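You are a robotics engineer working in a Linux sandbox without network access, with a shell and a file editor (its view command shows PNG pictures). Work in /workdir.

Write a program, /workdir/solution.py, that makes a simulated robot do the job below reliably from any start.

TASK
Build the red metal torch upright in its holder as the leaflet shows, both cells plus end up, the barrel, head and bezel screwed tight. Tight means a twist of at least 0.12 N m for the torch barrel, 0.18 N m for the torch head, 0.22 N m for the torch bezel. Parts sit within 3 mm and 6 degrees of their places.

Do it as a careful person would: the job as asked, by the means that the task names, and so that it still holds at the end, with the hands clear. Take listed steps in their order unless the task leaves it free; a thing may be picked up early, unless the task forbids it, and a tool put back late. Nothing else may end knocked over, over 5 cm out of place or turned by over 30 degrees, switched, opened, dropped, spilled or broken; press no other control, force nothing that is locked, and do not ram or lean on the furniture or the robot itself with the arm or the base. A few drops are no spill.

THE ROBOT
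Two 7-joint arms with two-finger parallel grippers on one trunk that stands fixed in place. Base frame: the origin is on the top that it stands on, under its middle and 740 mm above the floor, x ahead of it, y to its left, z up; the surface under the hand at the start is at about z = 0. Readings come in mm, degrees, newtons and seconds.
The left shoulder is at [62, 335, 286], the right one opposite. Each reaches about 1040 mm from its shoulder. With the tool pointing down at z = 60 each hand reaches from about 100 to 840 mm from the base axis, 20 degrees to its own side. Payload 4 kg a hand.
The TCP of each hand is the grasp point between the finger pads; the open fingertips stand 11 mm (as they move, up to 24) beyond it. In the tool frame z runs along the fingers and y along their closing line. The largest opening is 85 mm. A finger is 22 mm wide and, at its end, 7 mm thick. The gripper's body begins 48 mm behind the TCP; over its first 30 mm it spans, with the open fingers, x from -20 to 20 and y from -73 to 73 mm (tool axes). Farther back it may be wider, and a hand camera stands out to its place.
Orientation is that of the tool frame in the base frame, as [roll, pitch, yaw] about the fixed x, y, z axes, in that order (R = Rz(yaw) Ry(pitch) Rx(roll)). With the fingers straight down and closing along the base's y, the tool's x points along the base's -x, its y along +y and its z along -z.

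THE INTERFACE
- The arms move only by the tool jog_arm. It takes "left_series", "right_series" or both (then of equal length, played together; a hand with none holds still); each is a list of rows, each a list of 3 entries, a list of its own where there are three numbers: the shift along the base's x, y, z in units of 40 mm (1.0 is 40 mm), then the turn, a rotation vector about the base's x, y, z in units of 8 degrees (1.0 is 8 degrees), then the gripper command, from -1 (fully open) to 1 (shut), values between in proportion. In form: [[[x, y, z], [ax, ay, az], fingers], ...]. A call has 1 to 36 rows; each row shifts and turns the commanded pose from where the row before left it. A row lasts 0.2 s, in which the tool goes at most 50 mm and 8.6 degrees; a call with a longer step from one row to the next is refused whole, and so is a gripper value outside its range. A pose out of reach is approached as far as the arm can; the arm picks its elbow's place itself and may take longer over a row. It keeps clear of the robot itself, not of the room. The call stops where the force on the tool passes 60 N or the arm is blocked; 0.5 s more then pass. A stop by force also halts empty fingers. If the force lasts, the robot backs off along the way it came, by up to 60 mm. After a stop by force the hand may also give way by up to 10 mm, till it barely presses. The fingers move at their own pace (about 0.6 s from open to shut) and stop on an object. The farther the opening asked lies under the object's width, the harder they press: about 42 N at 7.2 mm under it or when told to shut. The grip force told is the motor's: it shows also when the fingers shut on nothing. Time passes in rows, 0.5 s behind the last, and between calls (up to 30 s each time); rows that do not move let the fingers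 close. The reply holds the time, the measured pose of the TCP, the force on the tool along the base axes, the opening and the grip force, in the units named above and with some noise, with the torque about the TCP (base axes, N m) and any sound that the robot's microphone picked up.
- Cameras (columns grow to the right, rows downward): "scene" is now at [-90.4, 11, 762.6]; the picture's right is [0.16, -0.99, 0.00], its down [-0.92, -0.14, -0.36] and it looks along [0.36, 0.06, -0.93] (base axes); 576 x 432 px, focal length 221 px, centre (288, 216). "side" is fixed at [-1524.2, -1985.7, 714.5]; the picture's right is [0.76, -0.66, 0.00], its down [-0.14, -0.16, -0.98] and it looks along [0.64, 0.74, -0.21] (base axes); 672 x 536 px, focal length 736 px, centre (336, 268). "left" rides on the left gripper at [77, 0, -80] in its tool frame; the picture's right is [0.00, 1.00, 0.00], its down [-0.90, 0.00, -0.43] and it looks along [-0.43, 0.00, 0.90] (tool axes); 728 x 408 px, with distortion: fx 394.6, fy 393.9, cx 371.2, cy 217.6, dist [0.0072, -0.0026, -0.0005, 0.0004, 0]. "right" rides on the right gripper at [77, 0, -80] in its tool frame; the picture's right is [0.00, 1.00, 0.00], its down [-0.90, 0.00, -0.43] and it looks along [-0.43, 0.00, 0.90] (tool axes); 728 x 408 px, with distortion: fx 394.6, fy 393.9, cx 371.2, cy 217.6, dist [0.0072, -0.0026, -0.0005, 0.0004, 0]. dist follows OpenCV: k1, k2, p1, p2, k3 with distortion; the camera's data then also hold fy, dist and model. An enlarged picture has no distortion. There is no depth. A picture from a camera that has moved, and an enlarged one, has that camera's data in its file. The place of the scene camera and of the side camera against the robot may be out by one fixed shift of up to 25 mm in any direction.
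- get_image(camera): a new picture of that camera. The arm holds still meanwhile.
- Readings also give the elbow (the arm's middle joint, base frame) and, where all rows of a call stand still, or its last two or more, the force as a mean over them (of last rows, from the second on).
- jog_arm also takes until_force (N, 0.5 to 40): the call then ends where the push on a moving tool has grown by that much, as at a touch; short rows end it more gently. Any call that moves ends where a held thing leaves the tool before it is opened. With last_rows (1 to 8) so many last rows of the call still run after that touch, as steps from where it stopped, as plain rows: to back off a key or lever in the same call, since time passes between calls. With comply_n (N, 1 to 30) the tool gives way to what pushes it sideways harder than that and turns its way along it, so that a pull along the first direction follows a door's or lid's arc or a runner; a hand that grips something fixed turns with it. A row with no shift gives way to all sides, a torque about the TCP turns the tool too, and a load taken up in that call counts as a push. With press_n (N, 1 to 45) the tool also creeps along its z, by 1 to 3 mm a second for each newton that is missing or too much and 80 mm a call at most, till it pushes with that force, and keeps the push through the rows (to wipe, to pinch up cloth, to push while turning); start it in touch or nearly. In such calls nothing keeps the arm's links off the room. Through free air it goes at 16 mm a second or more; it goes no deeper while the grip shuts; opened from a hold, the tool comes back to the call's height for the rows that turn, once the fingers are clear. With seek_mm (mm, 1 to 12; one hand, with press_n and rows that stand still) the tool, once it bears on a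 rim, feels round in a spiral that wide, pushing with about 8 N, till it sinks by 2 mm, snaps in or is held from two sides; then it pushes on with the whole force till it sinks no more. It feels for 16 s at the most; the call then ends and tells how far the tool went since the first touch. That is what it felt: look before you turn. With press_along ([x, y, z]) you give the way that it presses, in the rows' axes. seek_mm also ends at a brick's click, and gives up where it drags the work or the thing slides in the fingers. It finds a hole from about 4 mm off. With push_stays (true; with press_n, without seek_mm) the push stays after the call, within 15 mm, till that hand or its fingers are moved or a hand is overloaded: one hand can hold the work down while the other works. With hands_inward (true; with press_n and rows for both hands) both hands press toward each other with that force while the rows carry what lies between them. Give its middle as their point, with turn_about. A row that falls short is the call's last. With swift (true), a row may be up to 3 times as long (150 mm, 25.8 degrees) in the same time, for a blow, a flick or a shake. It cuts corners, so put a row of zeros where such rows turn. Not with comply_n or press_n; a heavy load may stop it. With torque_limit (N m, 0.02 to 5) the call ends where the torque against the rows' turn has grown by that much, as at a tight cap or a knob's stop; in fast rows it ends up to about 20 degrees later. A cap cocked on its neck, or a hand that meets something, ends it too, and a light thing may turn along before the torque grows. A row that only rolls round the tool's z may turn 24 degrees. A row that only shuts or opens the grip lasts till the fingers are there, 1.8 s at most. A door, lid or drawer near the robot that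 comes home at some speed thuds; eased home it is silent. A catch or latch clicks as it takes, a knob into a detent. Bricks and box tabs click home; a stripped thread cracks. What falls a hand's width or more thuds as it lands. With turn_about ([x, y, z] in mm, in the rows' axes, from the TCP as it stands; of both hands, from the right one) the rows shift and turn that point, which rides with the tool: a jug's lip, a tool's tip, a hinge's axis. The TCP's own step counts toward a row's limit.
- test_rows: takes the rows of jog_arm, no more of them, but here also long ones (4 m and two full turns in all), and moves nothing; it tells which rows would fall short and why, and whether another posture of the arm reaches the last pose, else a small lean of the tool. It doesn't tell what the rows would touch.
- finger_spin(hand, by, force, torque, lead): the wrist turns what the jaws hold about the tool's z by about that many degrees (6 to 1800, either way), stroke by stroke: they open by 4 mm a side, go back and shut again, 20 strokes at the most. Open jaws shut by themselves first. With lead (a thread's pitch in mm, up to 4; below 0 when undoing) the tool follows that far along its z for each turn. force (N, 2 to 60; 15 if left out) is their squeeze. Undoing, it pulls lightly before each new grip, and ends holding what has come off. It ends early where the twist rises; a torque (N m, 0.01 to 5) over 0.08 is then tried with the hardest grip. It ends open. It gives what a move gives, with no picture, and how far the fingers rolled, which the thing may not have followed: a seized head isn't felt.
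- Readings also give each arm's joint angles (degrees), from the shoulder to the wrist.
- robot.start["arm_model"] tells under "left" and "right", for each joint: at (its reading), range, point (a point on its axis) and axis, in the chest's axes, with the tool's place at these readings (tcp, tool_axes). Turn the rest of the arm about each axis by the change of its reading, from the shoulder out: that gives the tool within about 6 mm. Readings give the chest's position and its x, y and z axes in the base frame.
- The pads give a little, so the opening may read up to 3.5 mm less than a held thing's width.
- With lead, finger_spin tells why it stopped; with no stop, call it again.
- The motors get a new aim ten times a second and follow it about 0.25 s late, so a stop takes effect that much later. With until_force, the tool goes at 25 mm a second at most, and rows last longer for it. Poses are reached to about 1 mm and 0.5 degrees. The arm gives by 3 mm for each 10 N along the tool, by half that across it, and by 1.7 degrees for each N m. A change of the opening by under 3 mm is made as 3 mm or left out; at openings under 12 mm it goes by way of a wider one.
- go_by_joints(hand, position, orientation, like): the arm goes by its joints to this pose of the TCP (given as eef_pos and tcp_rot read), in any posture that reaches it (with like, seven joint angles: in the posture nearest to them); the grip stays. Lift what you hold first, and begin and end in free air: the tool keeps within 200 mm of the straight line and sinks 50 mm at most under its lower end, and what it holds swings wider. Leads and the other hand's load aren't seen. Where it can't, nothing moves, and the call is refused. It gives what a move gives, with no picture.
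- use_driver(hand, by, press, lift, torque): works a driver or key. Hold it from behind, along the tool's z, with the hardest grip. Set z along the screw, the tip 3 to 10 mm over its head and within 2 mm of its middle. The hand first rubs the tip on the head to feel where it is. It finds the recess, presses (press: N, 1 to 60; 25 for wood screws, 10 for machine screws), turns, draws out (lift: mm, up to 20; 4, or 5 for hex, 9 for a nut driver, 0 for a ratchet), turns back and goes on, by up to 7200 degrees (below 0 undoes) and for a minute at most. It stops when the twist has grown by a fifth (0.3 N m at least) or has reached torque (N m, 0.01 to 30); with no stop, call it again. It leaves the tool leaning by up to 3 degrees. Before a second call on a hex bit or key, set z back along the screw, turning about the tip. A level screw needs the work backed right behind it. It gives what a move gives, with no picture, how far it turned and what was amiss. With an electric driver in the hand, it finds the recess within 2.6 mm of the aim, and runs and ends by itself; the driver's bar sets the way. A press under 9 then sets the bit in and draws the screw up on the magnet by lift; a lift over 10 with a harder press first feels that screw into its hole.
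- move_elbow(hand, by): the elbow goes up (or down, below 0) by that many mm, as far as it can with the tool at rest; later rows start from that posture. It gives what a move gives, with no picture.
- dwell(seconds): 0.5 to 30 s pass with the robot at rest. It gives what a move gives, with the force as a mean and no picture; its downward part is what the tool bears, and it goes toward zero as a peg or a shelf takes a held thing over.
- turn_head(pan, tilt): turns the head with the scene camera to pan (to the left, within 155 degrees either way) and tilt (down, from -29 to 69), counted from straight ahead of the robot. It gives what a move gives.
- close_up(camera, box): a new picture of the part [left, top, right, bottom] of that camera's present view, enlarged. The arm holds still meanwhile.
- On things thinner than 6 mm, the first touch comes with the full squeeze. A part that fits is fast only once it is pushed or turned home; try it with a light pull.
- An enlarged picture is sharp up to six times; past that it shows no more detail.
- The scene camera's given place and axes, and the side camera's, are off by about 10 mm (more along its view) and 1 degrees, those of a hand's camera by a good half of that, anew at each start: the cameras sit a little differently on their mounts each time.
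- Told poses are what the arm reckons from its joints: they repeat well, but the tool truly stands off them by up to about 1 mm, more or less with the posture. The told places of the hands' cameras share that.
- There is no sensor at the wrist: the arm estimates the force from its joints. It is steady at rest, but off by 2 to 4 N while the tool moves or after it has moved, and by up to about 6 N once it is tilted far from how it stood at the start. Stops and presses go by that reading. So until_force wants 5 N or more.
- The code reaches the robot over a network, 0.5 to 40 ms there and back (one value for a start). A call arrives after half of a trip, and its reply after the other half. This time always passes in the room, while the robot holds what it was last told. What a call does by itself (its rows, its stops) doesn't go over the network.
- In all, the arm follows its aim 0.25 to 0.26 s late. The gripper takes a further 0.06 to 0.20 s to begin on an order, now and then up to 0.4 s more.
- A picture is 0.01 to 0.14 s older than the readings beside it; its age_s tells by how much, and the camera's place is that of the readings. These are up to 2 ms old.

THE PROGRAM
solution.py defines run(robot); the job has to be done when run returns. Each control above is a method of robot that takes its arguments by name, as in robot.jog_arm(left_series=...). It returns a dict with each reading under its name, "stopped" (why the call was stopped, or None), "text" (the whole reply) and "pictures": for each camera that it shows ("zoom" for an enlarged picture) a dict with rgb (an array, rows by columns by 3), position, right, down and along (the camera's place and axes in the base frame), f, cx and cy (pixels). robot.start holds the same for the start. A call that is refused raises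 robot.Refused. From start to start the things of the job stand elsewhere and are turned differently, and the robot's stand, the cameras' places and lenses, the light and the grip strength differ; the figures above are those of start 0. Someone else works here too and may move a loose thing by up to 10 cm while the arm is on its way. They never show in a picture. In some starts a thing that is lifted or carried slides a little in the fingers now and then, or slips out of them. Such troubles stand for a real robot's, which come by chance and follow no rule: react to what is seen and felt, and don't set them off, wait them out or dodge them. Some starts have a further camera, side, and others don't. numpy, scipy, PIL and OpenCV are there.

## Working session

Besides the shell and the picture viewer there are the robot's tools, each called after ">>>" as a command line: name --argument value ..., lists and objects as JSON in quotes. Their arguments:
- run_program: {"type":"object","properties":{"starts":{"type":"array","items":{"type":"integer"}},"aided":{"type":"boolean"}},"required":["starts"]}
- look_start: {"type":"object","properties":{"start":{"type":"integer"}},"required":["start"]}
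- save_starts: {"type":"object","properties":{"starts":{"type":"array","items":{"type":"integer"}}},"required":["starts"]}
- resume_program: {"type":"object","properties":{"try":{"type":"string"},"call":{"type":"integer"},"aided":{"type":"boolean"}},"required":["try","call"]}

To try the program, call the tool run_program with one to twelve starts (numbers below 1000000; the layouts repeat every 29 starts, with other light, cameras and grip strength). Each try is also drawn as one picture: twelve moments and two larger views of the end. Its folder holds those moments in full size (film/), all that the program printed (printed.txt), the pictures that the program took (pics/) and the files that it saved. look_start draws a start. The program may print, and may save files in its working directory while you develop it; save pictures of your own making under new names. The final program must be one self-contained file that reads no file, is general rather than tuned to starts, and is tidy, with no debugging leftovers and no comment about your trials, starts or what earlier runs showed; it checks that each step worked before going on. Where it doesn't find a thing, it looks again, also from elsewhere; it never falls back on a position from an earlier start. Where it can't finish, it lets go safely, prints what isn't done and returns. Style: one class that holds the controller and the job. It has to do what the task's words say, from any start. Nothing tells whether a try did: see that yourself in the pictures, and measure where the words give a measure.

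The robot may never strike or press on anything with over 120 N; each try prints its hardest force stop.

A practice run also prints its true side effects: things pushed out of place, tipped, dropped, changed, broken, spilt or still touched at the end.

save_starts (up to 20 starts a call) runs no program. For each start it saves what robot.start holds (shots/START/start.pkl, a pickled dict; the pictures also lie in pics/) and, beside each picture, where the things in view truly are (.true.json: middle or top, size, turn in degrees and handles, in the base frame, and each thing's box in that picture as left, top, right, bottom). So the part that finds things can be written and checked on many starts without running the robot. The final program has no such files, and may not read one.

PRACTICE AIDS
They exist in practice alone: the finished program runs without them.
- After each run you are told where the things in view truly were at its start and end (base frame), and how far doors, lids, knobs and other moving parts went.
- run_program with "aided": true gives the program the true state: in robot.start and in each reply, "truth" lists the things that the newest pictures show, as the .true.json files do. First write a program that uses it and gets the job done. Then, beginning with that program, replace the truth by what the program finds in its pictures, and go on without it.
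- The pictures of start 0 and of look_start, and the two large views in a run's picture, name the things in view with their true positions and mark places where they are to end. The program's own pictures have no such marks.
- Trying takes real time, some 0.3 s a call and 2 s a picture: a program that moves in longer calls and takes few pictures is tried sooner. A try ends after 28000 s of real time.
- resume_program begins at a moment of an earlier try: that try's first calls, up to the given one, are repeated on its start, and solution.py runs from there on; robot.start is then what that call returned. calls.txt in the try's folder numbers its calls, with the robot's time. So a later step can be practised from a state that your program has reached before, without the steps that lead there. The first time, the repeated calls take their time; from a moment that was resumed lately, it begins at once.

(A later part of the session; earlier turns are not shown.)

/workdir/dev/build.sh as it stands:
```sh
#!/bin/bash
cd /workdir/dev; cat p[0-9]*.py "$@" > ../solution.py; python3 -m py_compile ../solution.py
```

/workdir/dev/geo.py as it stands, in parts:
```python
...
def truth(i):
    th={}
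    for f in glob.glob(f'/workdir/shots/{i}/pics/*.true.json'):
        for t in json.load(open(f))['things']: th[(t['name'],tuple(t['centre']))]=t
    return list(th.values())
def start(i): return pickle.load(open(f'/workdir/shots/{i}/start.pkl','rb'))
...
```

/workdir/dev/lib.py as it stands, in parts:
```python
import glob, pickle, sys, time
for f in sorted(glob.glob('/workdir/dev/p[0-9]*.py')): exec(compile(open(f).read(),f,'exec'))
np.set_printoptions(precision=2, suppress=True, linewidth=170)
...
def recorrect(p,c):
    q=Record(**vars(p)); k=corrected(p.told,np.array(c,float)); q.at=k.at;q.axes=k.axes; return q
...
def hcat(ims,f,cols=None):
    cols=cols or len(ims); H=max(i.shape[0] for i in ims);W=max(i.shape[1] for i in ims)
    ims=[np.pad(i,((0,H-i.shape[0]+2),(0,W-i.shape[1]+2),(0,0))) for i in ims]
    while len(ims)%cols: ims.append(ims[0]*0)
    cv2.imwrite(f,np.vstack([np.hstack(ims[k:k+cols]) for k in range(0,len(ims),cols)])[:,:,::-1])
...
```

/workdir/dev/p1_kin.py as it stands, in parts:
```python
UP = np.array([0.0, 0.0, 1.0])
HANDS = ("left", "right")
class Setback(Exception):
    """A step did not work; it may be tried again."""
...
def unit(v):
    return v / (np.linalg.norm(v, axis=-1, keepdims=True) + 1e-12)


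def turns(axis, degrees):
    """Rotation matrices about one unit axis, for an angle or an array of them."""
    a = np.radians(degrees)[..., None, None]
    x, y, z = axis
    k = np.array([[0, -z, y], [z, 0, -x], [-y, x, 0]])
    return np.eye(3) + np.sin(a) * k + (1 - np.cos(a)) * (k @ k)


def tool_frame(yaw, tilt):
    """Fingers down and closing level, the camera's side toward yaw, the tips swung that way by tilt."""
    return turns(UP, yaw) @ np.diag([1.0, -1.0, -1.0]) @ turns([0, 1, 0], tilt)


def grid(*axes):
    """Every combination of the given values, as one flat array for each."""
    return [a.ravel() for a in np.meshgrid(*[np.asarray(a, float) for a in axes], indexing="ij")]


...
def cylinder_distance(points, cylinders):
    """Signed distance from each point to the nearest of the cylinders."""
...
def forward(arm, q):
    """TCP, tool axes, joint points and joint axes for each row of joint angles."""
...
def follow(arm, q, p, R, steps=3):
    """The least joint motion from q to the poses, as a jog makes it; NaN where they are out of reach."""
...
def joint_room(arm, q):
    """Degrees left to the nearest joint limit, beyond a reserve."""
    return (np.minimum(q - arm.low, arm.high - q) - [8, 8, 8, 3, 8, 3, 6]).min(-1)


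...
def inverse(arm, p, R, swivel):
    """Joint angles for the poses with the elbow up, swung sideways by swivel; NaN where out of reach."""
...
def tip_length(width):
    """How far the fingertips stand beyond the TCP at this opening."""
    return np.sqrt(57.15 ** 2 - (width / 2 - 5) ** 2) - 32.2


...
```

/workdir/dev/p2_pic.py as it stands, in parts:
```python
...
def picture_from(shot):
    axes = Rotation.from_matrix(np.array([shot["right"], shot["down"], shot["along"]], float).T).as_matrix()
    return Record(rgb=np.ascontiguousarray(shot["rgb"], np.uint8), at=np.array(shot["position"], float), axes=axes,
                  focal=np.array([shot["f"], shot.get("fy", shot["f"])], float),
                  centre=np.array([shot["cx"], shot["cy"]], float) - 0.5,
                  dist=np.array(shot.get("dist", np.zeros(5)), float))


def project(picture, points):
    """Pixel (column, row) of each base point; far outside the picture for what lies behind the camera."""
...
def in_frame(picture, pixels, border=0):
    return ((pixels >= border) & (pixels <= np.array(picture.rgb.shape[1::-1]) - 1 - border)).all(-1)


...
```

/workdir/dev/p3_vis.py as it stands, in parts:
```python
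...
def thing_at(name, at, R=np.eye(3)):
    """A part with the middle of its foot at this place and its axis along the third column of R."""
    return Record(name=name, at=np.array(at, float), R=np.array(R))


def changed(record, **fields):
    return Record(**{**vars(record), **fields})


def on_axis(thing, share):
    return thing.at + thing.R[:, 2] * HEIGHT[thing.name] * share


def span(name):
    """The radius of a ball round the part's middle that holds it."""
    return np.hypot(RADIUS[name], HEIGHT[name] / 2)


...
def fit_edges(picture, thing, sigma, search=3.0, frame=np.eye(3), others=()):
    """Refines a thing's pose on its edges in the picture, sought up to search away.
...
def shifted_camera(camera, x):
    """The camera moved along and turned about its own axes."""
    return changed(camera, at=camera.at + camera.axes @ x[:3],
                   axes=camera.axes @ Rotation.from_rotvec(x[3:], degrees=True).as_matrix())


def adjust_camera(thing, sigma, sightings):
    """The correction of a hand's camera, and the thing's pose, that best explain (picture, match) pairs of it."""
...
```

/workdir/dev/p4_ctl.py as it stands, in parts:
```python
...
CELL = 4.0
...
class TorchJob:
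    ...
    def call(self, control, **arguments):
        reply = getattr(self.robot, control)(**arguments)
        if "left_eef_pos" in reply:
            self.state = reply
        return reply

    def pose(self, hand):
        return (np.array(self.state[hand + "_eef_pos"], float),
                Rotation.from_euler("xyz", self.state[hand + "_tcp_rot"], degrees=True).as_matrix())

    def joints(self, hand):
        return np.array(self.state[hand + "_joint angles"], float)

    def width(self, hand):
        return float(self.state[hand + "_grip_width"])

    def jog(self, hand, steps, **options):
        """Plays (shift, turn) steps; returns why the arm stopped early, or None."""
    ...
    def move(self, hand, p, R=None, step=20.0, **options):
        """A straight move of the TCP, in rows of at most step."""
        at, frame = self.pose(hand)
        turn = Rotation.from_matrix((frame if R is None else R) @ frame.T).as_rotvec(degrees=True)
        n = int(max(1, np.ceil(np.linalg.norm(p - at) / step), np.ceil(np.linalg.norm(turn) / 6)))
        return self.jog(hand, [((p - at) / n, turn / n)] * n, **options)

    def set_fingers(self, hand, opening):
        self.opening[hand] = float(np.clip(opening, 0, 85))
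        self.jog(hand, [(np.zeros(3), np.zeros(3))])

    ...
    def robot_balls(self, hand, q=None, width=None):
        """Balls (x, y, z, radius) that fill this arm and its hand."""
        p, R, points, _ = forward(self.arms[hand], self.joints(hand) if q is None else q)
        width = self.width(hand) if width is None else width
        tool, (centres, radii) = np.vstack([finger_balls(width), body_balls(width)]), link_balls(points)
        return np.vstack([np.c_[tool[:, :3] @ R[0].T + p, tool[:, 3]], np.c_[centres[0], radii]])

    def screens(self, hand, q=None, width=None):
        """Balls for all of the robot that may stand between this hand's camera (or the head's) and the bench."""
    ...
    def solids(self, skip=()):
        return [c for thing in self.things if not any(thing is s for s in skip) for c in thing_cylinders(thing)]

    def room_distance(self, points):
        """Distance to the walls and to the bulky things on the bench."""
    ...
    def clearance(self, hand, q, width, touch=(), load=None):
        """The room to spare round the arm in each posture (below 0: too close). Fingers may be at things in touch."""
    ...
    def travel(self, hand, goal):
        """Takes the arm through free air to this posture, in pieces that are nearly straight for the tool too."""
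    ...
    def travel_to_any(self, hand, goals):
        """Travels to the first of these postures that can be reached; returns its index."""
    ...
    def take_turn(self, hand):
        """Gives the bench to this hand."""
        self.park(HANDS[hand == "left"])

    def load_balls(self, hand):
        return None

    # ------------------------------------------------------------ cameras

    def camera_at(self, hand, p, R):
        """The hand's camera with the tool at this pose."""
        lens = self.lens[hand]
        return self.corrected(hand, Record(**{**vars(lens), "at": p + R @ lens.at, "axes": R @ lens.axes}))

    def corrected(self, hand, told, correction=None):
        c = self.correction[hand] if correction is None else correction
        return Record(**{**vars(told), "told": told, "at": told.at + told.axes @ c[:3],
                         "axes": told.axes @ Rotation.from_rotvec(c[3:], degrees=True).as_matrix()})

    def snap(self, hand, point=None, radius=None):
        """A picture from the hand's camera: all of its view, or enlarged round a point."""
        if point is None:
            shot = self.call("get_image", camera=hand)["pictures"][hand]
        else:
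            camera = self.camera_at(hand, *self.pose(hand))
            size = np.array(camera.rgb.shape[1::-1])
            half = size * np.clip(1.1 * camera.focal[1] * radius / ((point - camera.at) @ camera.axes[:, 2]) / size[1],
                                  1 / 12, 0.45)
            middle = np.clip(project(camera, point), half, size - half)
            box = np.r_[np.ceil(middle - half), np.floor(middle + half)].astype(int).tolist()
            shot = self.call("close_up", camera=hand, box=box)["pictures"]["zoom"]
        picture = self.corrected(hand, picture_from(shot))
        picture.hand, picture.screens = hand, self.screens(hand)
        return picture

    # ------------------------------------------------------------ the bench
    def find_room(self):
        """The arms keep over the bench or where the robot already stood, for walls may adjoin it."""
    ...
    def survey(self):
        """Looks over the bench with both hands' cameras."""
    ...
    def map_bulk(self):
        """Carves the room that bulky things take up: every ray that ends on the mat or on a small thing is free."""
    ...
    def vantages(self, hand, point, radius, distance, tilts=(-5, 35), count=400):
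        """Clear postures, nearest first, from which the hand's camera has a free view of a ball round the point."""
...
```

```bash
cd /workdir; cat > dev/p3b_grip.py <<'E'


# ---------------------------------------------------------------- how the parts are gripped

GRIP_HEIGHT = {"cap": 15.5, "barrel": 86, "cell": 39, "led": 4.5, "head": 21, "reflector": 18, "lens": 3.5, "bezel": 4}


def upright(thing):
    return thing.R[2, 2] > 0.95


def grip_on(thing, tilt):
    """A grip with the tool tilted from the part's axis: the point 'pad' of the tool is on that axis at 'height'."""
    tip, lean = tip_length(WIDTH[thing.name] - 2), np.sin(np.radians(tilt))
    if upright(thing):
        x = -np.clip(25 * lean, -6, 6)
        return Record(tilt=tilt, pad=np.array([x, 0, tip]), height=GRIP_HEIGHT[thing.name] + (11 - abs(x)) * abs(lean))
    depth = max(4, (RADIUS[thing.name] - 3 - 11 * np.cos(np.radians(tilt))) / abs(lean))
    return Record(tilt=tilt, pad=np.array([0, 0, tip - depth]), height=0.57 * HEIGHT[thing.name])


def azimuths(thing, grip):
    """The sides of the part from which it can be gripped."""
    if not upright(thing):
        return np.array([0.0 if grip.tilt > 0 else 180.0])
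    return np.arange(30.0, 390, 60 if thing.name == "cap" else 15)


def tool_poses(thing, grip, sides):
    R = thing.R @ tool_frame(sides, grip.tilt)
    return thing.at + grip.height * thing.R[:, 2] - R @ grip.pad, R


def into_frame(p, R, thing):
    return changed(thing, at=R.T @ (thing.at - p), R=R.T @ thing.R)


def out_of_frame(p, R, thing):
    return changed(thing, at=p + R @ thing.at, R=R @ thing.R)


def filling(thing):
    """Balls (x, y, z, radius) along the thing's axis."""
    radius, height = RADIUS[thing.name], HEIGHT[thing.name]
    end = min(0.7 * radius / height, 0.5)
    return np.array([[*on_axis(thing, share), radius] for share in np.linspace(end, 1 - end, int(height / radius) + 1)])


def level_heading(R):
    """The level direction toward the camera's side of a tool that closes level."""
    return unit(np.cross(UP, R[..., 1]))
E
cat > dev/p5_man.py <<'E'

    # ------------------------------------------------------------ measuring

    def calibrate(self, hand, thing):
        """Finds how the hand's camera really sits, from views of one thing from all round it."""
        sigma = [10, 10, 0.01, 0.01, 0.01, 5 if PIECES[thing.name][0].sides or not upright(thing) else 0.01]
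        middle, radius = on_axis(thing, 0.7), min(span(thing.name), 45) + 8
        others = [other for other in self.things if other is not thing]
        pictures, taken = [], []
        for tilts, distance in (((0, 30), (170, 230)), ((-30, 0), (150, 220)), ((10, 45), (130, 170)),
                                ((-30, 10), (130, 180)), ((-10, 30), (130, 300))):
            q = self.vantages(hand, middle, radius, distance, tilts, 700)
            if not len(q):
                q = self.vantages(hand, middle, radius, (130, 300), (-30, 50), 1500)
            across = forward(self.arms[hand], q)[1][:, :, 1]
            alike = (across @ np.array(taken).T).max(1) if taken else 0
            self.travel_to_any(hand, q[np.argsort(alike + np.abs(q - self.joints(hand)).max(1) / 250)])
            taken.append(self.pose(hand)[1][:, 1])
            pictures.append(self.snap(hand, middle, radius + 8))
        for search in (9, 2):
            fits = [fit_edges(self.corrected(hand, picture), thing, [8, 8, 4, 0.3, 0.3, sigma[5]], search, others=others)
                    for picture in pictures]
            sightings = [(picture, fit.match) for picture, fit in zip(pictures, fits) if fit.fit > 0.5]
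            if len(sightings) < 3:
                raise Setback("the %s is not clear enough in the %s hand's pictures" % (thing.name, hand))
            self.correction[hand], found = adjust_camera(thing, sigma, sightings)
            thing.at, thing.R = found.at, found.R
        self.calibrated.add(hand)
        return pictures

    def held(self, hand):
        return out_of_frame(*self.pose(hand), self.load[hand])

    def measure(self, hand, thing, search=4):
        """The thing's pose as an enlarged picture from here shows it."""
        picture = self.snap(hand, on_axis(thing, 0.7), min(span(thing.name), 60) + search + 3)
        others = [other for other in self.things if other is not thing and np.linalg.norm(other.at - thing.at) < 200]
        others += [self.held(hand)] if self.load[hand] else []
        spin = 5 if PIECES[thing.name][0].sides or not upright(thing) else 0.01
        for reach in (search, 0):
            thing = fit_edges(picture, thing, [5, 5, 0.6, 0.01, 0.01, spin], reach, others=others)
        self.last = picture
        return thing

    # ------------------------------------------------------------ planning grips

    def approaches(self, hand, grip, thing, rise, opening, touch, loaded, look=True):
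        """Ways to bring the hand straight down to its grip on the thing, each from a posture that looks at it."""
        arm = self.arms[hand]
        sides, swivel = grid(azimuths(thing, grip), (0, -25, 25, -50, 50))
        low, R = tool_poses(thing, grip, sides)
        load = filling(into_frame(low[0], R[0], thing)) if loaded else None
        heading, eye = level_heading(R), low + rise * UP + R @ self.lens[hand].at - on_axis(thing, 1 if upright(thing) else 0.5)
        lean = np.degrees(np.arctan2((R[:, :, 2] * heading).sum(1), -R[:, 2, 2]))
        back = (eye * heading).sum(1) - eye[:, 2] * np.tan(np.radians(np.clip(0, 12 - lean, 20 - lean)))
        first = q = inverse(arm, low + rise * UP - look * np.clip(back, -60, 80)[:, None] * heading, R, swivel)
        spare = self.clearance(hand, q, opening, load=load) - 6
        for height in (rise, 0, rise / 2, rise / 5):
            q = follow(arm, np.where(spare[:, None] > 0, q, np.nan), low + height * UP, R)
            spare = np.minimum(spare, self.clearance(hand, q, opening, touch, load))
        cost = np.maximum(8 - spare, 0) * 4 + np.maximum(15 - joint_room(arm, first), 0) + np.abs(swivel) / 5
        return [Record(q=first[k], cost=cost[k], rise=rise, opening=opening) for k in np.flatnonzero(spare > 0)]

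    def plan_carry(self, thing, goals, touch, rise, look=True, hands=HANDS):
        """The best hand, grip and approaches to take the thing to one of the goals."""
        best = None
        tilts = (0, 12, -12, 24, -24, 36, -36, 48) if upright(thing) else (55, -55, 70, -70, 42, -42, 90)
        for tilt in tilts:
            grip, extra = grip_on(thing, tilt), (1.5 * abs(tilt) + 20 * (tilt < 0)) * upright(thing)
            for hand in hands if best is None or extra < best.cost else ():
                picks = [way for gap in (14, 8) for way in self.approaches(
                    hand, grip, thing, 75, WIDTH[thing.name] + gap, [thing], False)]
                for goal in goals if picks else ():
                    puts = self.approaches(hand, grip, goal, rise, WIDTH[thing.name] + 8, [thing, *touch], True, look)
                    for pick in picks if puts else ():
                        costs = [put.cost + np.abs(put.q - pick.q).max() / 8 for put in puts]
                        cost = (extra + pick.cost + min(costs) + np.abs(pick.q - self.joints(hand)).max() / 12
                                + 15 * (hand not in self.calibrated) - 3 * (pick.opening - WIDTH[thing.name] - 14))
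                        if best is None or cost < best.cost:
                            best = Record(cost=cost, hand=hand, grip=grip, pick=pick, goal=goal,
                                          puts=[puts[k] for k in np.argsort(costs)])
        return best

    # ------------------------------------------------------------ taking and putting

    def settle(self, hand, p, R):
        """Moves straight to the pose and corrects what is left."""
        for _ in range(4):
            if self.move(hand, p, R, 15):
                raise Setback("the %s hand met something" % hand)
            at, frame = self.pose(hand)
            if np.linalg.norm(at - p) < 0.2 and Rotation.from_matrix(R @ frame.T).magnitude() < 0.003:
                return

    def lower(self, hand, depth, force=6.0, step=1.0):
        """Goes straight down till the hand meets something; returns whether it did."""
        n = int(np.ceil(depth / step))
        return bool(self.jog(hand, [(-depth / n * UP, np.zeros(3))] * n, until_force=force))

    def rise(self, hand, height):
        self.move(hand, self.pose(hand)[0] + height * UP, step=12)

    def load_balls(self, hand):
        return filling(self.load[hand]) if self.load[hand] else None

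    def holding(self, hand):
        return abs(self.width(hand) - WIDTH[self.load[hand].name] + 1) < 3.5

    def take(self, thing, plan):
        hand, grip = plan.hand, plan.grip
        self.set_fingers(hand, plan.pick.opening)
        self.travel(hand, plan.pick.q)
        seen = self.measure(hand, thing, 8)
        log('measured', thing.name, seen.at - thing.at, seen.fit); keep(self.last, [seen])
        thing.at, thing.R = seen.at * [1, 1, 0] + thing.at * UP, seen.R
        places, frames = tool_poses(thing, grip, azimuths(thing, grip))
        k = np.argmax((frames * self.pose(hand)[1]).sum((1, 2)))
        p, R = places[k], frames[k]
        self.move(hand, p + plan.pick.rise * UP, R)
        self.settle(hand, p + 35 * UP, R)
        if self.lower(hand, 35, 8, 4):
            raise Setback("the fingers met something on their way to the %s" % thing.name)
        self.settle(hand, p, R)
        self.set_fingers(hand, WIDTH[thing.name] - 9)
        self.load[hand] = into_frame(*self.pose(hand), thing)
        self.things = [other for other in self.things if other is not thing]
        log('gripped', self.width(hand), self.state[hand + '_grasp_force'], self.load[hand].at, self.state[hand + '_wrist_force'])
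        self.view_load(hand)
        self.rise(hand, plan.pick.rise)
        self.view_load(hand)

    def view_load(self, hand):
        thing, (p, R) = self.held(hand), self.pose(hand)
        picture = self.snap(hand, on_axis(thing, 0.7), min(span(thing.name), 60) + 8)
        seen = fit_edges(picture, thing, [3, 3, 1, 0.3, 2, 0.3], 2, R)
        log('  in hand', into_frame(p, R, seen).at - self.load[hand].at,
            Rotation.from_matrix(R.T @ seen.R @ thing.R.T @ R).as_rotvec(degrees=True), '%.2f' % seen.fit, self.width(hand))
        keep(picture, [seen])
        return seen

    def aligned(self, hand, goal):
        """The tool pose nearest to the present one that has the held part at the goal."""
        R, local = self.pose(hand)[1], self.load[hand]
        spins = goal.R @ turns(UP, np.arange(0, 360, 60 if local.name == "cap" else 0.5)) @ local.R.T
        R = spins[np.argmax((spins * R).sum((1, 2)))]
        return goal.at - R @ local.at, R
E
python3 - <<'E'
s=open('/workdir/dev/p4_ctl.py').read()
s=s.replace('''    def load_balls(self, hand):
        return None

''','')
s=s.replace('''        return self.corrected(hand, Record(**{**vars(lens), "at": p + R @ lens.at, "axes": R @ lens.axes}))

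    def corrected(self, hand, told, correction=None):
        c = self.correction[hand] if correction is None else correction
        return Record(**{**vars(told), "told": told, "at": told.at + told.axes @ c[:3],
                         "axes": told.axes @ Rotation.from_rotvec(c[3:], degrees=True).as_matrix()})
''','''        return shifted_camera(changed(lens, at=p + R @ lens.at, axes=R @ lens.axes), self.correction[hand])

    def corrected(self, picture):
        """The picture with the camera where it is now known to sit."""
        camera = shifted_camera(picture.told, self.correction[picture.hand])
        return changed(picture, at=camera.at, axes=camera.axes)
''')
s=s.replace('''        picture = self.corrected(hand, picture_from(shot))
        picture.hand, picture.screens = hand, self.screens(hand)
        return picture
''','''        told = picture_from(shot)
        return self.corrected(changed(told, told=told, hand=hand, screens=self.screens(hand)))
''')
open('/workdir/dev/p4_ctl.py','w').write(s)
s=open('/workdir/dev/p5_man.py').read()
s=s.replace("self.corrected(hand, picture)","self.corrected(picture)")
open('/workdir/dev/p5_man.py','w').write(s)
E
cat > dev/x_dev.py <<'E'


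# ---- dev hooks
import pickle as _pk, time as _tm, traceback as _tb, zlib as _zl, base64 as _b64
np.set_printoptions(precision=2, suppress=True, linewidth=170)
_LOG = open('log.txt', 'w'); _J = Record(job=None, calls=0, kept=0)
def log(*a):
    _LOG.write('[%d %.0f] ' % (_J.calls, _J.job.state['clock'] if _J.job else 0) + ' '.join(('%.2f' % x if isinstance(x, float) else str(x)) for x in a) + '\n'); _LOG.flush()
_print = print
def print(*a):
    log('PRINT', *a)
def dump(name, obj):
    _pk.dump(obj, open(name + '.pkl', 'wb'))
def keep(picture, things, tag=''):
    _J.kept += 1
    dump('k%03d' % _J.kept, (picture, things, _J.calls, tag))
_call = TorchJob.call
def _counted(self, control, **a):
    _J.job = self; _J.calls += 1
    r = _call(self, control, **a); _J.reply = r
    if 'truth' in r: _J.truth = r['truth']
    return r
TorchJob.call = _counted
def checkpoint(j, label, **extra):
    d = {k: v for k, v in vars(j).items() if k not in ('robot', 'views', 'last')}
    d['bulk'] = j.bulk <= 0; d['state'] = {k: v for k, v in j.state.items() if k != 'pictures'}
    d['lens'] = {h: changed(l, rgb=0 * l.rgb) for h, l in j.lens.items()}
    open('cp_%s.txt' % label, 'w').write('CHECKPOINT = %r\n' % _b64.b64encode(_zl.compress(_pk.dumps((d, extra, _J.calls)))))
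    log('checkpoint', label)
def restore(robot):
    d, extra, _J.calls = _pk.loads(_zl.decompress(_b64.b64decode(CHECKPOINT)))
    j = TorchJob.__new__(TorchJob); vars(j).update(d); j.robot = robot; j.views = []; _J.job = j
    j.bulk = np.float32(ndimage.distance_transform_edt(~j.bulk, (CELL, CELL, 2 * CELL)))
    return j, Record(**extra)
SHORT={'barrel peg':'peg','led holder':'led','round cell':'cell','round lens':'lens','tail cap':'cap','torch barrel':'barrel','torch bezel':'bezel','torch head':'head','wide reflector':'reflector','holder':'holder'}
def from_truth(t):
    n=SHORT[t['name']]; c=np.array(t['centre'],float); R=turns(UP,t.get('yaw',0)+(30 if n=='cap' else 0))
    if t.get('tilt',0)>45:
        R=R@turns([0,1,0],t['tilt']); return Record(name=n,at=c-HEIGHT[n]/2*R[:,2],R=R)
    return Record(name=n,at=c*[1,1,0]+UP*t['foot_top_z'][0],R=R)
def rd(j, h):
    s = j.state
    return 'p %s F %s T %s w %.1f' % (np.array(s[h + '_eef_pos']), np.array(s[h + '_wrist_force']), np.array(s[h + '_ft_torque']), s[h + '_grip_width'])
E
cat > dev/x_mech1.py <<'E'
def put(j, plan, target, rise, depth):
    h = plan.hand
    j.travel_to_any(h, [w.q for w in plan.puts])
    j.view_load(h)
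    goal = plan.goal
    if target is not None:
        seen = j.measure(h, target, 3); keep(j.last, [seen]); log('target', target.name, seen.at - target.at, seen.fit)
        goal = changed(goal, at=seen.at * [1, 1, 0] + goal.at * UP, R=seen.R if target.name == 'holder' else goal.R)
    p, R = j.aligned(h, goal)
    j.move(h, p + rise * UP, R)
    j.settle(h, p + depth * UP, R)
    log('above', rd(j, h))
    met = j.lower(h, depth + 6)
    log('lowered', met, rd(j, h), 'foot', j.held(h).at, _J.reply['stopped'])
    return goal
def release(j, h):
    t = j.held(h); j.load[h] = None
    j.set_fingers(h, WIDTH[t.name] + 8); log('released', rd(j, h))
    j.things.append(t); j.rise(h, 60); return t
def run(robot):
    j = TorchJob(robot)
    try:
        j.things = [from_truth(t) for t in robot.start['truth'] if t['name'] in SHORT]
        holder = thing_at('holder', (174, -25, 0)); j.things.append(holder)
        T = {t.name: t for t in j.things}
        j.find_room()
        for h in HANDS: j.move(h, j.pose(h)[0] + 90 * UP, step=30)
        j.survey(); j.map_bulk()
        for h in ('right', 'left'):
            j.take_turn(h); dump('cal_' + h, j.calibrate(h, holder)); log('calibrated', h, j.correction[h], holder.at)
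        t0 = _tm.time()
        plan = j.plan_carry(T['cap'], [changed(holder, name='cap', at=holder.at + 8 * UP)], [holder], 40)
        log('plan', plan.hand, plan.grip, plan.cost, _tm.time() - t0)
        j.take_turn(plan.hand); j.take(T['cap'], plan); put(j, plan, holder, 40, 18); cap = release(j, plan.hand)
        x, y = grid(np.arange(100, 360, 20), np.arange(-300, 300, 20)); S = np.c_[x, y, 0 * x + 8]
        room = np.minimum(cylinder_distance(S, j.solids([T['barrel']]) + j.fixed), j.room_distance(S) - 30)
        S = S[room > 40]; S = S[np.argsort(np.linalg.norm(S - holder.at, axis=1))][:40:8]
        t0 = _tm.time()
        plan = j.plan_carry(T['barrel'], [thing_at('barrel', s * [1, 1, 0]) for s in S], [], 40, False)
        log('plan', plan.hand, plan.grip, plan.goal.at, plan.cost, _tm.time() - t0)
        j.take_turn(plan.hand); j.take(T['barrel'], plan); put(j, plan, None, 40, 6); barrel = release(j, plan.hand)
        barrel.at[2] = 0; barrel.R = np.eye(3)
        plan = j.plan_carry(barrel, [thing_at('barrel', holder.at + 39 * UP)], [holder, cap], 30)
        log('plan', plan.hand, plan.grip, plan.goal.at, plan.cost)
        j.take_turn(plan.hand); j.take(barrel, plan); put(j, plan, cap, 30, 5)
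        checkpoint(j, 'barrel', h=plan.hand, holder=holder, cap=cap, T=T)
        h = plan.hand
        j.call('get_image', camera='side')
        for k in range(3):
            r = j.call('finger_spin', hand=h, by=360, lead=1.5, torque=0.2); log(r['text'][:600]); log(rd(j, h))
        j.call('get_image', camera=h)
    except Exception:
        log(_tb.format_exc())
E
dev/build.sh x_dev.py x_mech1.py; ls dev/p[0-9]*.py
```

```text
dev/p0_head.py
dev/p1_kin.py
dev/p2_pic.py
dev/p3_vis.py
dev/p3b_grip.py
dev/p4_ctl.py
dev/p5_man.py
```

>>> run_program --starts '[0]' --aided true

```text
start 0: the program ran to its end; ended at 165 s after 93 calls; force stops 0; side effects: none; picture: runs/009_start0/film.png
truly, at the start (base frame, mm): tail cap middle [157.0, 270.0, 16.0], turned 141.0 degrees; round cell middle [-28.0, 225.0, 25.0], turned -154.0 degrees; round cell middle [150.0, 99.0, 25.0], turned -169.0 degrees; led holder middle [48.0, -124.0, 7.0], turned -37.0 degrees; wide reflector middle [196.0, -303.0, 12.0], turned -161.0 degrees; round lens middle [304.0, 14.0, 5.0], turned -151.0 degrees; torch barrel middle [327.0, -139.0, 16.0], turned 133.0 degrees; torch head middle [316.0, -204.0, 21.0], turned 102.0 degrees; torch bezel middle [160.0, -164.0, 10.0], turned 109.0 degrees; leaflet middle [471.0, -27.0, 133.0], turned -88.0 degrees; lens carton middle [540.0, -370.0, 45.0], turned -93.0 degrees; barrel peg middle [245.0, 130.0, 14.0], turned -90.0 degrees; reflector carton middle [535.0, 315.0, 60.0], turned -88.0 degrees; burnt module middle [245.0, -560.0, 20.0], turned -70.0 degrees
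truly, at the end (base frame, mm): tail cap middle [175.0, -20.0, 24.0], turned 30.0 degrees; round cell middle [-28.0, 225.0, 25.0], turned -154.0 degrees; round cell middle [150.0, 99.0, 25.0], turned -169.0 degrees; led holder middle [48.0, -124.0, 7.0], turned -37.0 degrees; wide reflector middle [196.0, -303.0, 12.0], turned -161.0 degrees; round lens middle [304.0, 14.0, 5.0], turned -151.0 degrees; torch barrel middle [327.0, -139.0, 16.0], turned 133.0 degrees; torch head middle [316.0, -204.0, 21.0], turned 102.0 degrees; torch bezel middle [160.0, -164.0, 10.0], turned 109.0 degrees; barrel peg middle [245.0, 130.0, 14.0], turned -90.0 degrees; leaflet middle [471.0, -27.0, 133.0], turned -88.0 degrees
```

```bash
cd /workdir; cat runs/009_start0/log.txt; ls runs/009_start0
```

```text
[12 16] PRINT no clear way for the left arm
[14 20] PRINT no clear way for the left arm
[45 82] calibrated right [-7.77 -6.99  2.02  0.07  0.23 -0.45] [174.82 -19.39   0.  ]
[61 125] calibrated left [-3.2   1.71 -3.74  0.36 -0.3   0.54] [174.72 -20.6    0.  ]
[61 125] plan left namespace(tilt=-36, pad=array([ 6.  ,  0.  , 24.07]), height=np.float64(18.438926261462367)) 106.01 0.53
[66 135] measured cap [-1.34 -1.56 -1.12] 0.93
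[77 146] gripped 32.00 40.70 [17.07 -0.02 38.98] [-2.0, -1.3, 1.6]
[78 146]   in hand [-0.82  0.48  2.05] [-0.04 -0.62  0.03] 0.81 32.00
[80 147]   in hand [-0.68  0.28  1.7 ] [-0.06 -0.47  0.03] 0.75 32.00
[84 154]   in hand [-0.36  0.16  1.54] [-0.07 -0.29  0.05] 0.85 32.00
[85 154] target holder [ 0.12  0.93 -0.08] 0.94
[90 158] above p [174.6 -28.7  67.9] F [ 0.3 -0.3 -0.9] T [0.07 0.06 0.03] w 32.0
[91 163] lowered True p [175.4 -28.   49.3] F [1.3 0.5 0.1] T [0.02 0.14 0.39] w 32.0 foot [175.54 -19.05   7.7 ] stopped in row 22 (left hand): the force on the tool changed by as much as was asked; the commanded pose now lies on the row's line, as far along as the tool got
[92 164] released p [175.4 -27.9  49.2] F [ 1.4  0.4 -0.3] T [0.02 0.16 0.39] w 40.8
[93 165] Traceback (most recent call last):
  File "solution.py", line 1083, in run
    log('plan', plan.hand, plan.grip, plan.goal.at, plan.cost, _tm.time() - t0)
                ^^^^^^^^^
AttributeError: 'NoneType' object has no attribute 'hand'

cal_left.pkl
cal_right.pkl
calls.txt
film
film.png
k001.pkl
k002.pkl
k003.pkl
k004.pkl
k005.pkl
log.txt
pics
printed.txt
solution.py
```

```bash
cd /workdir; cat > /tmp/b.py <<'E'
exec(open('dev/lib.py').read())
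import json
sys.path.insert(0,'dev'); import geo
ims=[]
for run,s in (('008_start9',9),('007_start14',14),('007_start8',8),('007_start2',2)):
    st=geo.start(s); j=TorchJob(Record(start=st)); j.stood=np.vstack([j.robot_balls(h) for h in HANDS])
    v=pickle.load(open(f'runs/{run}/views.pkl','rb')); j.views=v if isinstance(v,list) else v[0]
    t0=time.time(); j.map_bulk(); print(len(j.views),time.time()-t0,j.room)
    H=((j.bulk<=0)*(np.arange(j.bulk.shape[2])+1)).max(2)*8
    im=cv2.applyColorMap(np.uint8(H*.9),cv2.COLORMAP_JET)[:,:,::-1].copy(); im[H==0]=(30,90,60)
    im=cv2.resize(im,None,fx=2,fy=2,interpolation=0)
    px=lambda p:(int((p[1]+1000)/2),int((p[0]+360)/2))
    for t in geo.truth(s):
        R=turns(UP,t['yaw']); sz=np.array(t['size'],float)
        if t['tilt']>45: sz=sz[::-1]
        P=[np.array(t['centre'])+R@(sz*[a,b,0]/2) for a,b in((1,1),(1,-1),(-1,-1),(-1,1))]
        cv2.polylines(im,[np.array([px(p) for p in P])],True,(255,255,255))
    cv2.rectangle(im,px(j.room[0]),px(j.room[1]),(255,0,255))
    ims.append(im[::-1,::-1])
hcat(ims,'/tmp/a.png',2)
E
python3 /tmp/b.py
```

```text
Traceback (most recent call last):
  File "/tmp/b.py", line 1, in <module>
    exec(open('dev/lib.py').read())
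    ~~~~^^^^^^^^^^^^^^^^^^^^^^^^^^^
  File "<string>", line 2, in <module>
  File "/workdir/dev/p5_man.py", line 4
    def calibrate(self, hand, thing):
IndentationError: unexpected indent
```

View /tmp/a.png

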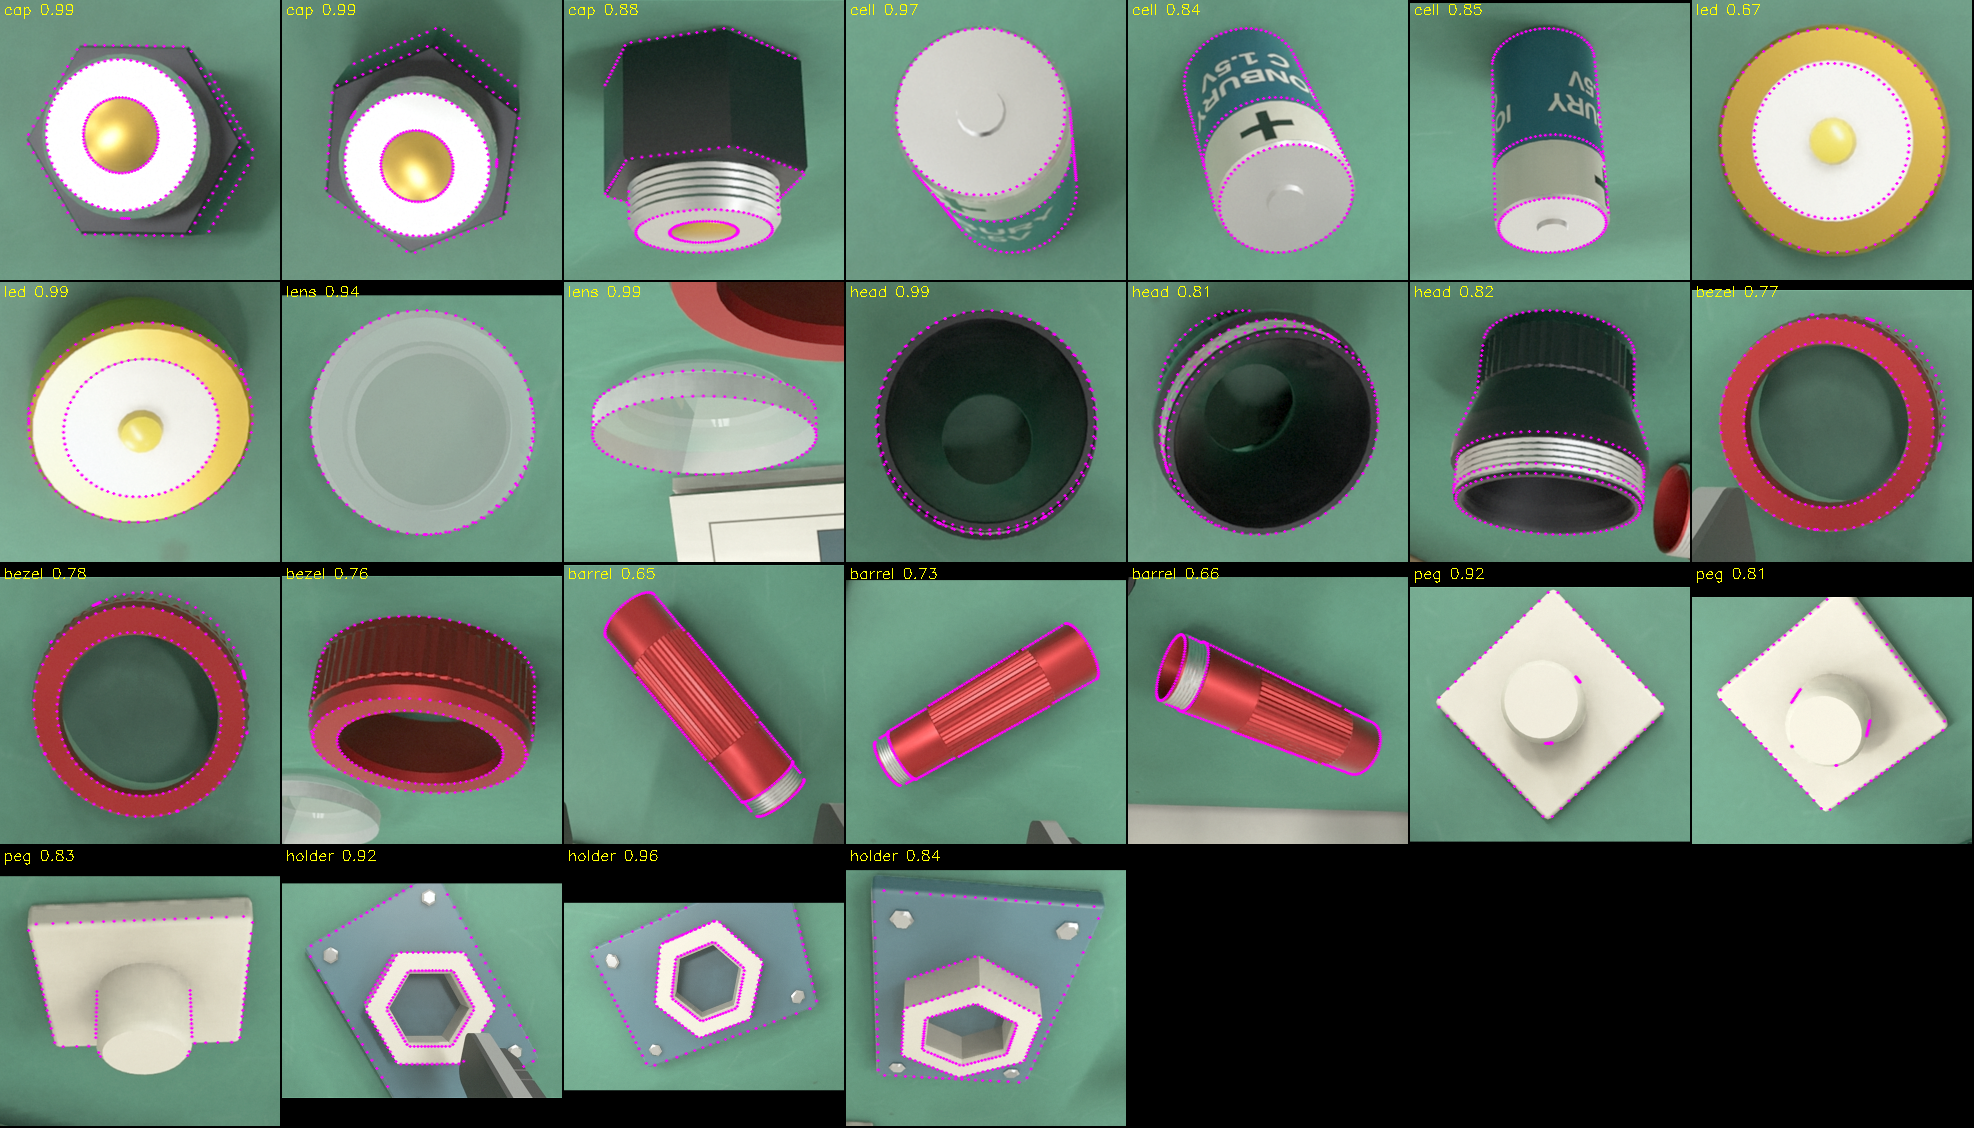

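```bash
cd /workdir; python3 - <<'E'
s=open('dev/lib.py').read()
s=s.replace("for f in sorted(glob.glob('/workdir/dev/p[0-9]*.py')): exec(compile(open(f).read(),f,'exec'))",
"open('/tmp/all.py','w').write(''.join(open(f).read() for f in sorted(glob.glob('/workdir/dev/p[0-9]*.py'))))\nexec(compile(open('/tmp/all.py').read(),'/tmp/all.py','exec'))\nsys.path.insert(0,'/workdir/dev'); import geo, os\nif os.path.exists('/tmp/a.png'): os.remove('/tmp/a.png')\ndef log(*a): pass\ndef keep(*a): pass")
open('dev/lib.py','w').write(s)
E
python3 /tmp/b.py
```

```text
8 0.9201641082763672 (array([ -68., -976.]), array([608.  , 436.19]))
11 0.8731334209442139 (array([-280., -780.]), array([622.95, 724.  ]))
10 0.9887974262237549 (array([ -72., -684.]), array([600., 840.]))
7 0.7309114933013916 (array([ -72., -980.]), array([624., 440.]))
```

View /tmp/a.png

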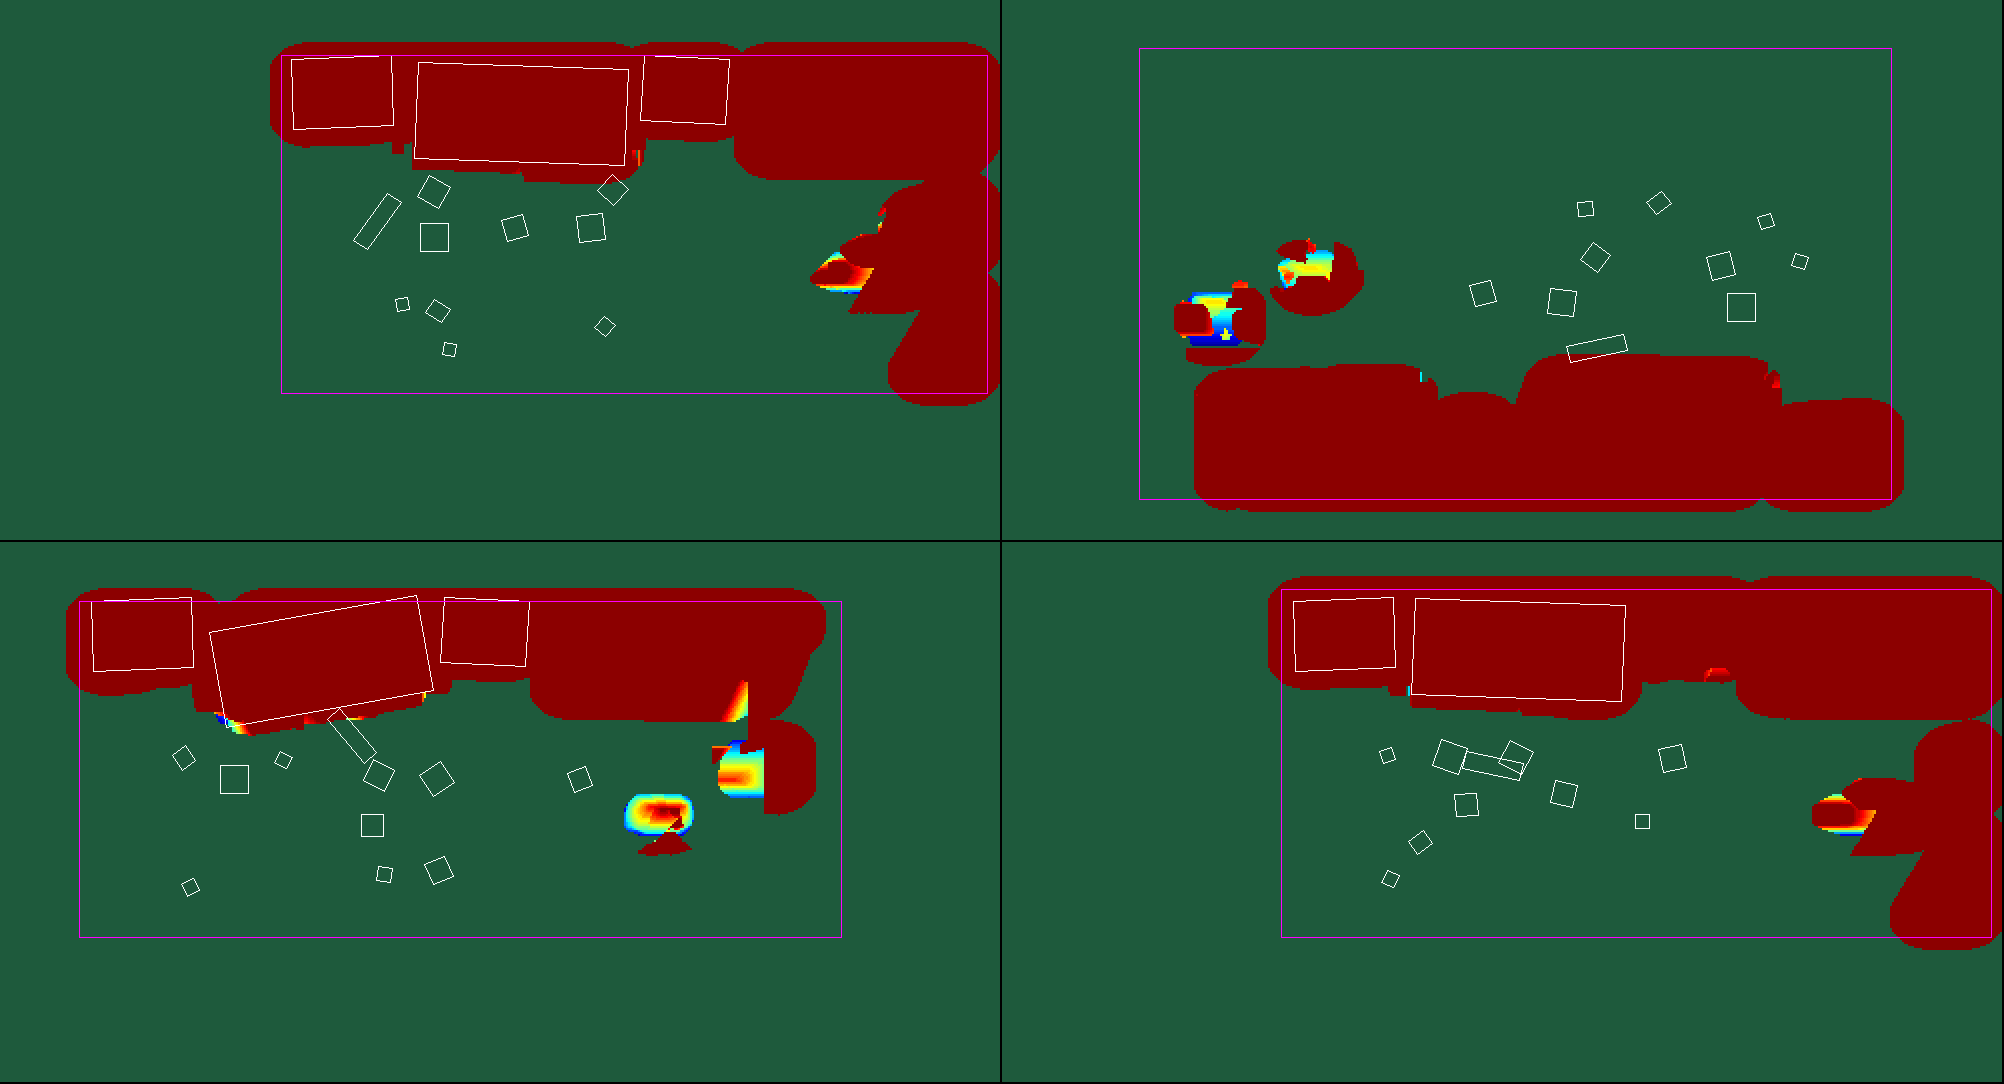

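```bash
cd /workdir; cat > /tmp/l.py <<'E'
exec(open('dev/lib.py').read())
v=pickle.load(open('runs/008_start9/views.pkl','rb'))
t=[t for t in geo.truth(9) if t['name']=='leaflet'][0]; print(t)
R=turns(UP,t['yaw']); c=np.array(t['centre'],float)
P=np.array([c+R@np.array([a*210,b*96.5,b*132.5]) for a,b in((1,1),(1,-1),(-1,-1),(-1,1))])
ims=[]
for p in v:
    if p.hand=='left': p=recorrect(p,[0.6,3.1,-3.3,-0.2,-0.2,-0.35])
    im=p.rgb.copy(); uv=project(p,np.vstack([np.linspace(P[k],P[k-1],30) for k in range(4)]))
    for u in uv: cv2.circle(im,tuple(int(a) for a in u),1,(255,0,255),-1)
    print(p.hand,p.at,in_frame(p,uv).mean())
    if in_frame(p,uv).mean()>.15: ims.append(im)
hcat(ims[:4],'/tmp/a.png',2)
for s in range(29):
    for t in geo.truth(s):
        if t['name']=='leaflet': print(s,t['centre'],t['size'],t['yaw'],end=' | ')
E
python3 /tmp/l.py
```

```text
{'name': 'leaflet', 'centre': [492.0, -43.0, 133.0], 'size': [420.0, 193.0, 265.0], 'yaw': -92.0, 'tilt': 0, 'foot_top_z': [0.0, 265.0], 'box': [-17, -1, 218, 312]}
left [253.56 247.13 504.12] 0.35
left [274.71 247.53 507.9 ] 0.10833333333333334
left [354.93 174.81 516.14] 0.4
right [ 258.5 -352.5  465.2] 0.2916666666666667
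right [ 170.  -581.6  504.4] 0.0
right [ 230.6 -292.9  506.3] 0.30833333333333335
right [-36.4 -28.9 490.7] 0.3333333333333333
right [ 131.1 -589.8  492.9] 0.075
0 [471.0, -27.0, 133.0] [420.0, 193.0, 265.0] -88.0 | 1 [448.0, -44.0, 133.0] [420.0, 193.0, 265.0] -89.0 | 2 [504.0, -33.0, 133.0] [420.0, 193.0, 265.0] -92.0 | 3 [467.0, -14.0, 133.0] [420.0, 193.0, 265.0] -90.0 | 4 [453.0, 17.0, 133.0] [420.0, 193.0, 265.0] -89.0 | 5 [490.0, -44.0, 133.0] [420.0, 193.0, 265.0] -93.0 | 5 [494.0, -720.0, 133.0] [420.0, 193.0, 265.0] -90.0 | 6 [497.0, 70.0, 133.0] [420.0, 193.0, 265.0] -89.0 | 7 [509.0, 66.0, 133.0] [420.0, 193.0, 265.0] -87.0 | 8 [481.0, 357.0, 133.0] [420.0, 193.0, 265.0] -80.0 | 9 [492.0, -43.0, 133.0] [420.0, 193.0, 265.0] -92.0 | 10 [518.0, -25.0, 133.0] [420.0, 193.0, 265.0] -90.0 | 10 [494.0, -720.0, 133.0] [420.0, 193.0, 265.0] -90.0 | 11 [506.0, -41.0, 133.0] [420.0, 193.0, 265.0] -93.0 | 12 [458.0, 377.0, 133.0] [420.0, 193.0, 265.0] -86.0 | 12 [494.0, -320.0, 133.0] [420.0, 193.0, 265.0] -90.0 | 13 [497.0, -53.0, 133.0] [420.0, 193.0, 265.0] -89.0 | 15 [494.0, 4.0, 133.0] [420.0, 193.0, 265.0] -92.0 | 16 [502.0, -43.0, 133.0] [420.0, 193.0, 265.0] -94.0 | 17 [494.0, -120.0, 133.0] [420.0, 193.0, 265.0] -90.0 | 18 [463.0, -47.0, 133.0] [420.0, 193.0, 265.0] -88.0 | 19 [509.0, -17.0, 133.0] [420.0, 193.0, 265.0] -89.0 | 20 [466.0, 16.0, 133.0] [420.0, 193.0, 265.0] -90.0 | 20 [444.0, -670.0, 133.0] [420.0, 193.0, 265.0] -90.0 | 22 [503.0, -47.0, 133.0] [420.0, 193.0, 265.0] -94.0 | 22 [494.0, -720.0, 133.0] [420.0, 193.0, 265.0] -90.0 | 24 [472.0, 54.0, 133.0] [420.0, 193.0, 265.0] -91.0 | 25 [500.0, 14.0, 133.0] [420.0, 193.0, 265.0] -91.0 | 26 [494.0, 380.0, 133.0] [420.0, 193.0, 265.0] -90.0 | 26 [494.0, -320.0, 133.0] [420.0, 193.0, 265.0] -90.0 | 27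 [514.0, 266.0, 133.0] [420.0, 193.0, 265.0] -90.0 | 28 [488.0, 76.0, 133.0] [420.0, 193.0, 265.0] -89.0 | 
```

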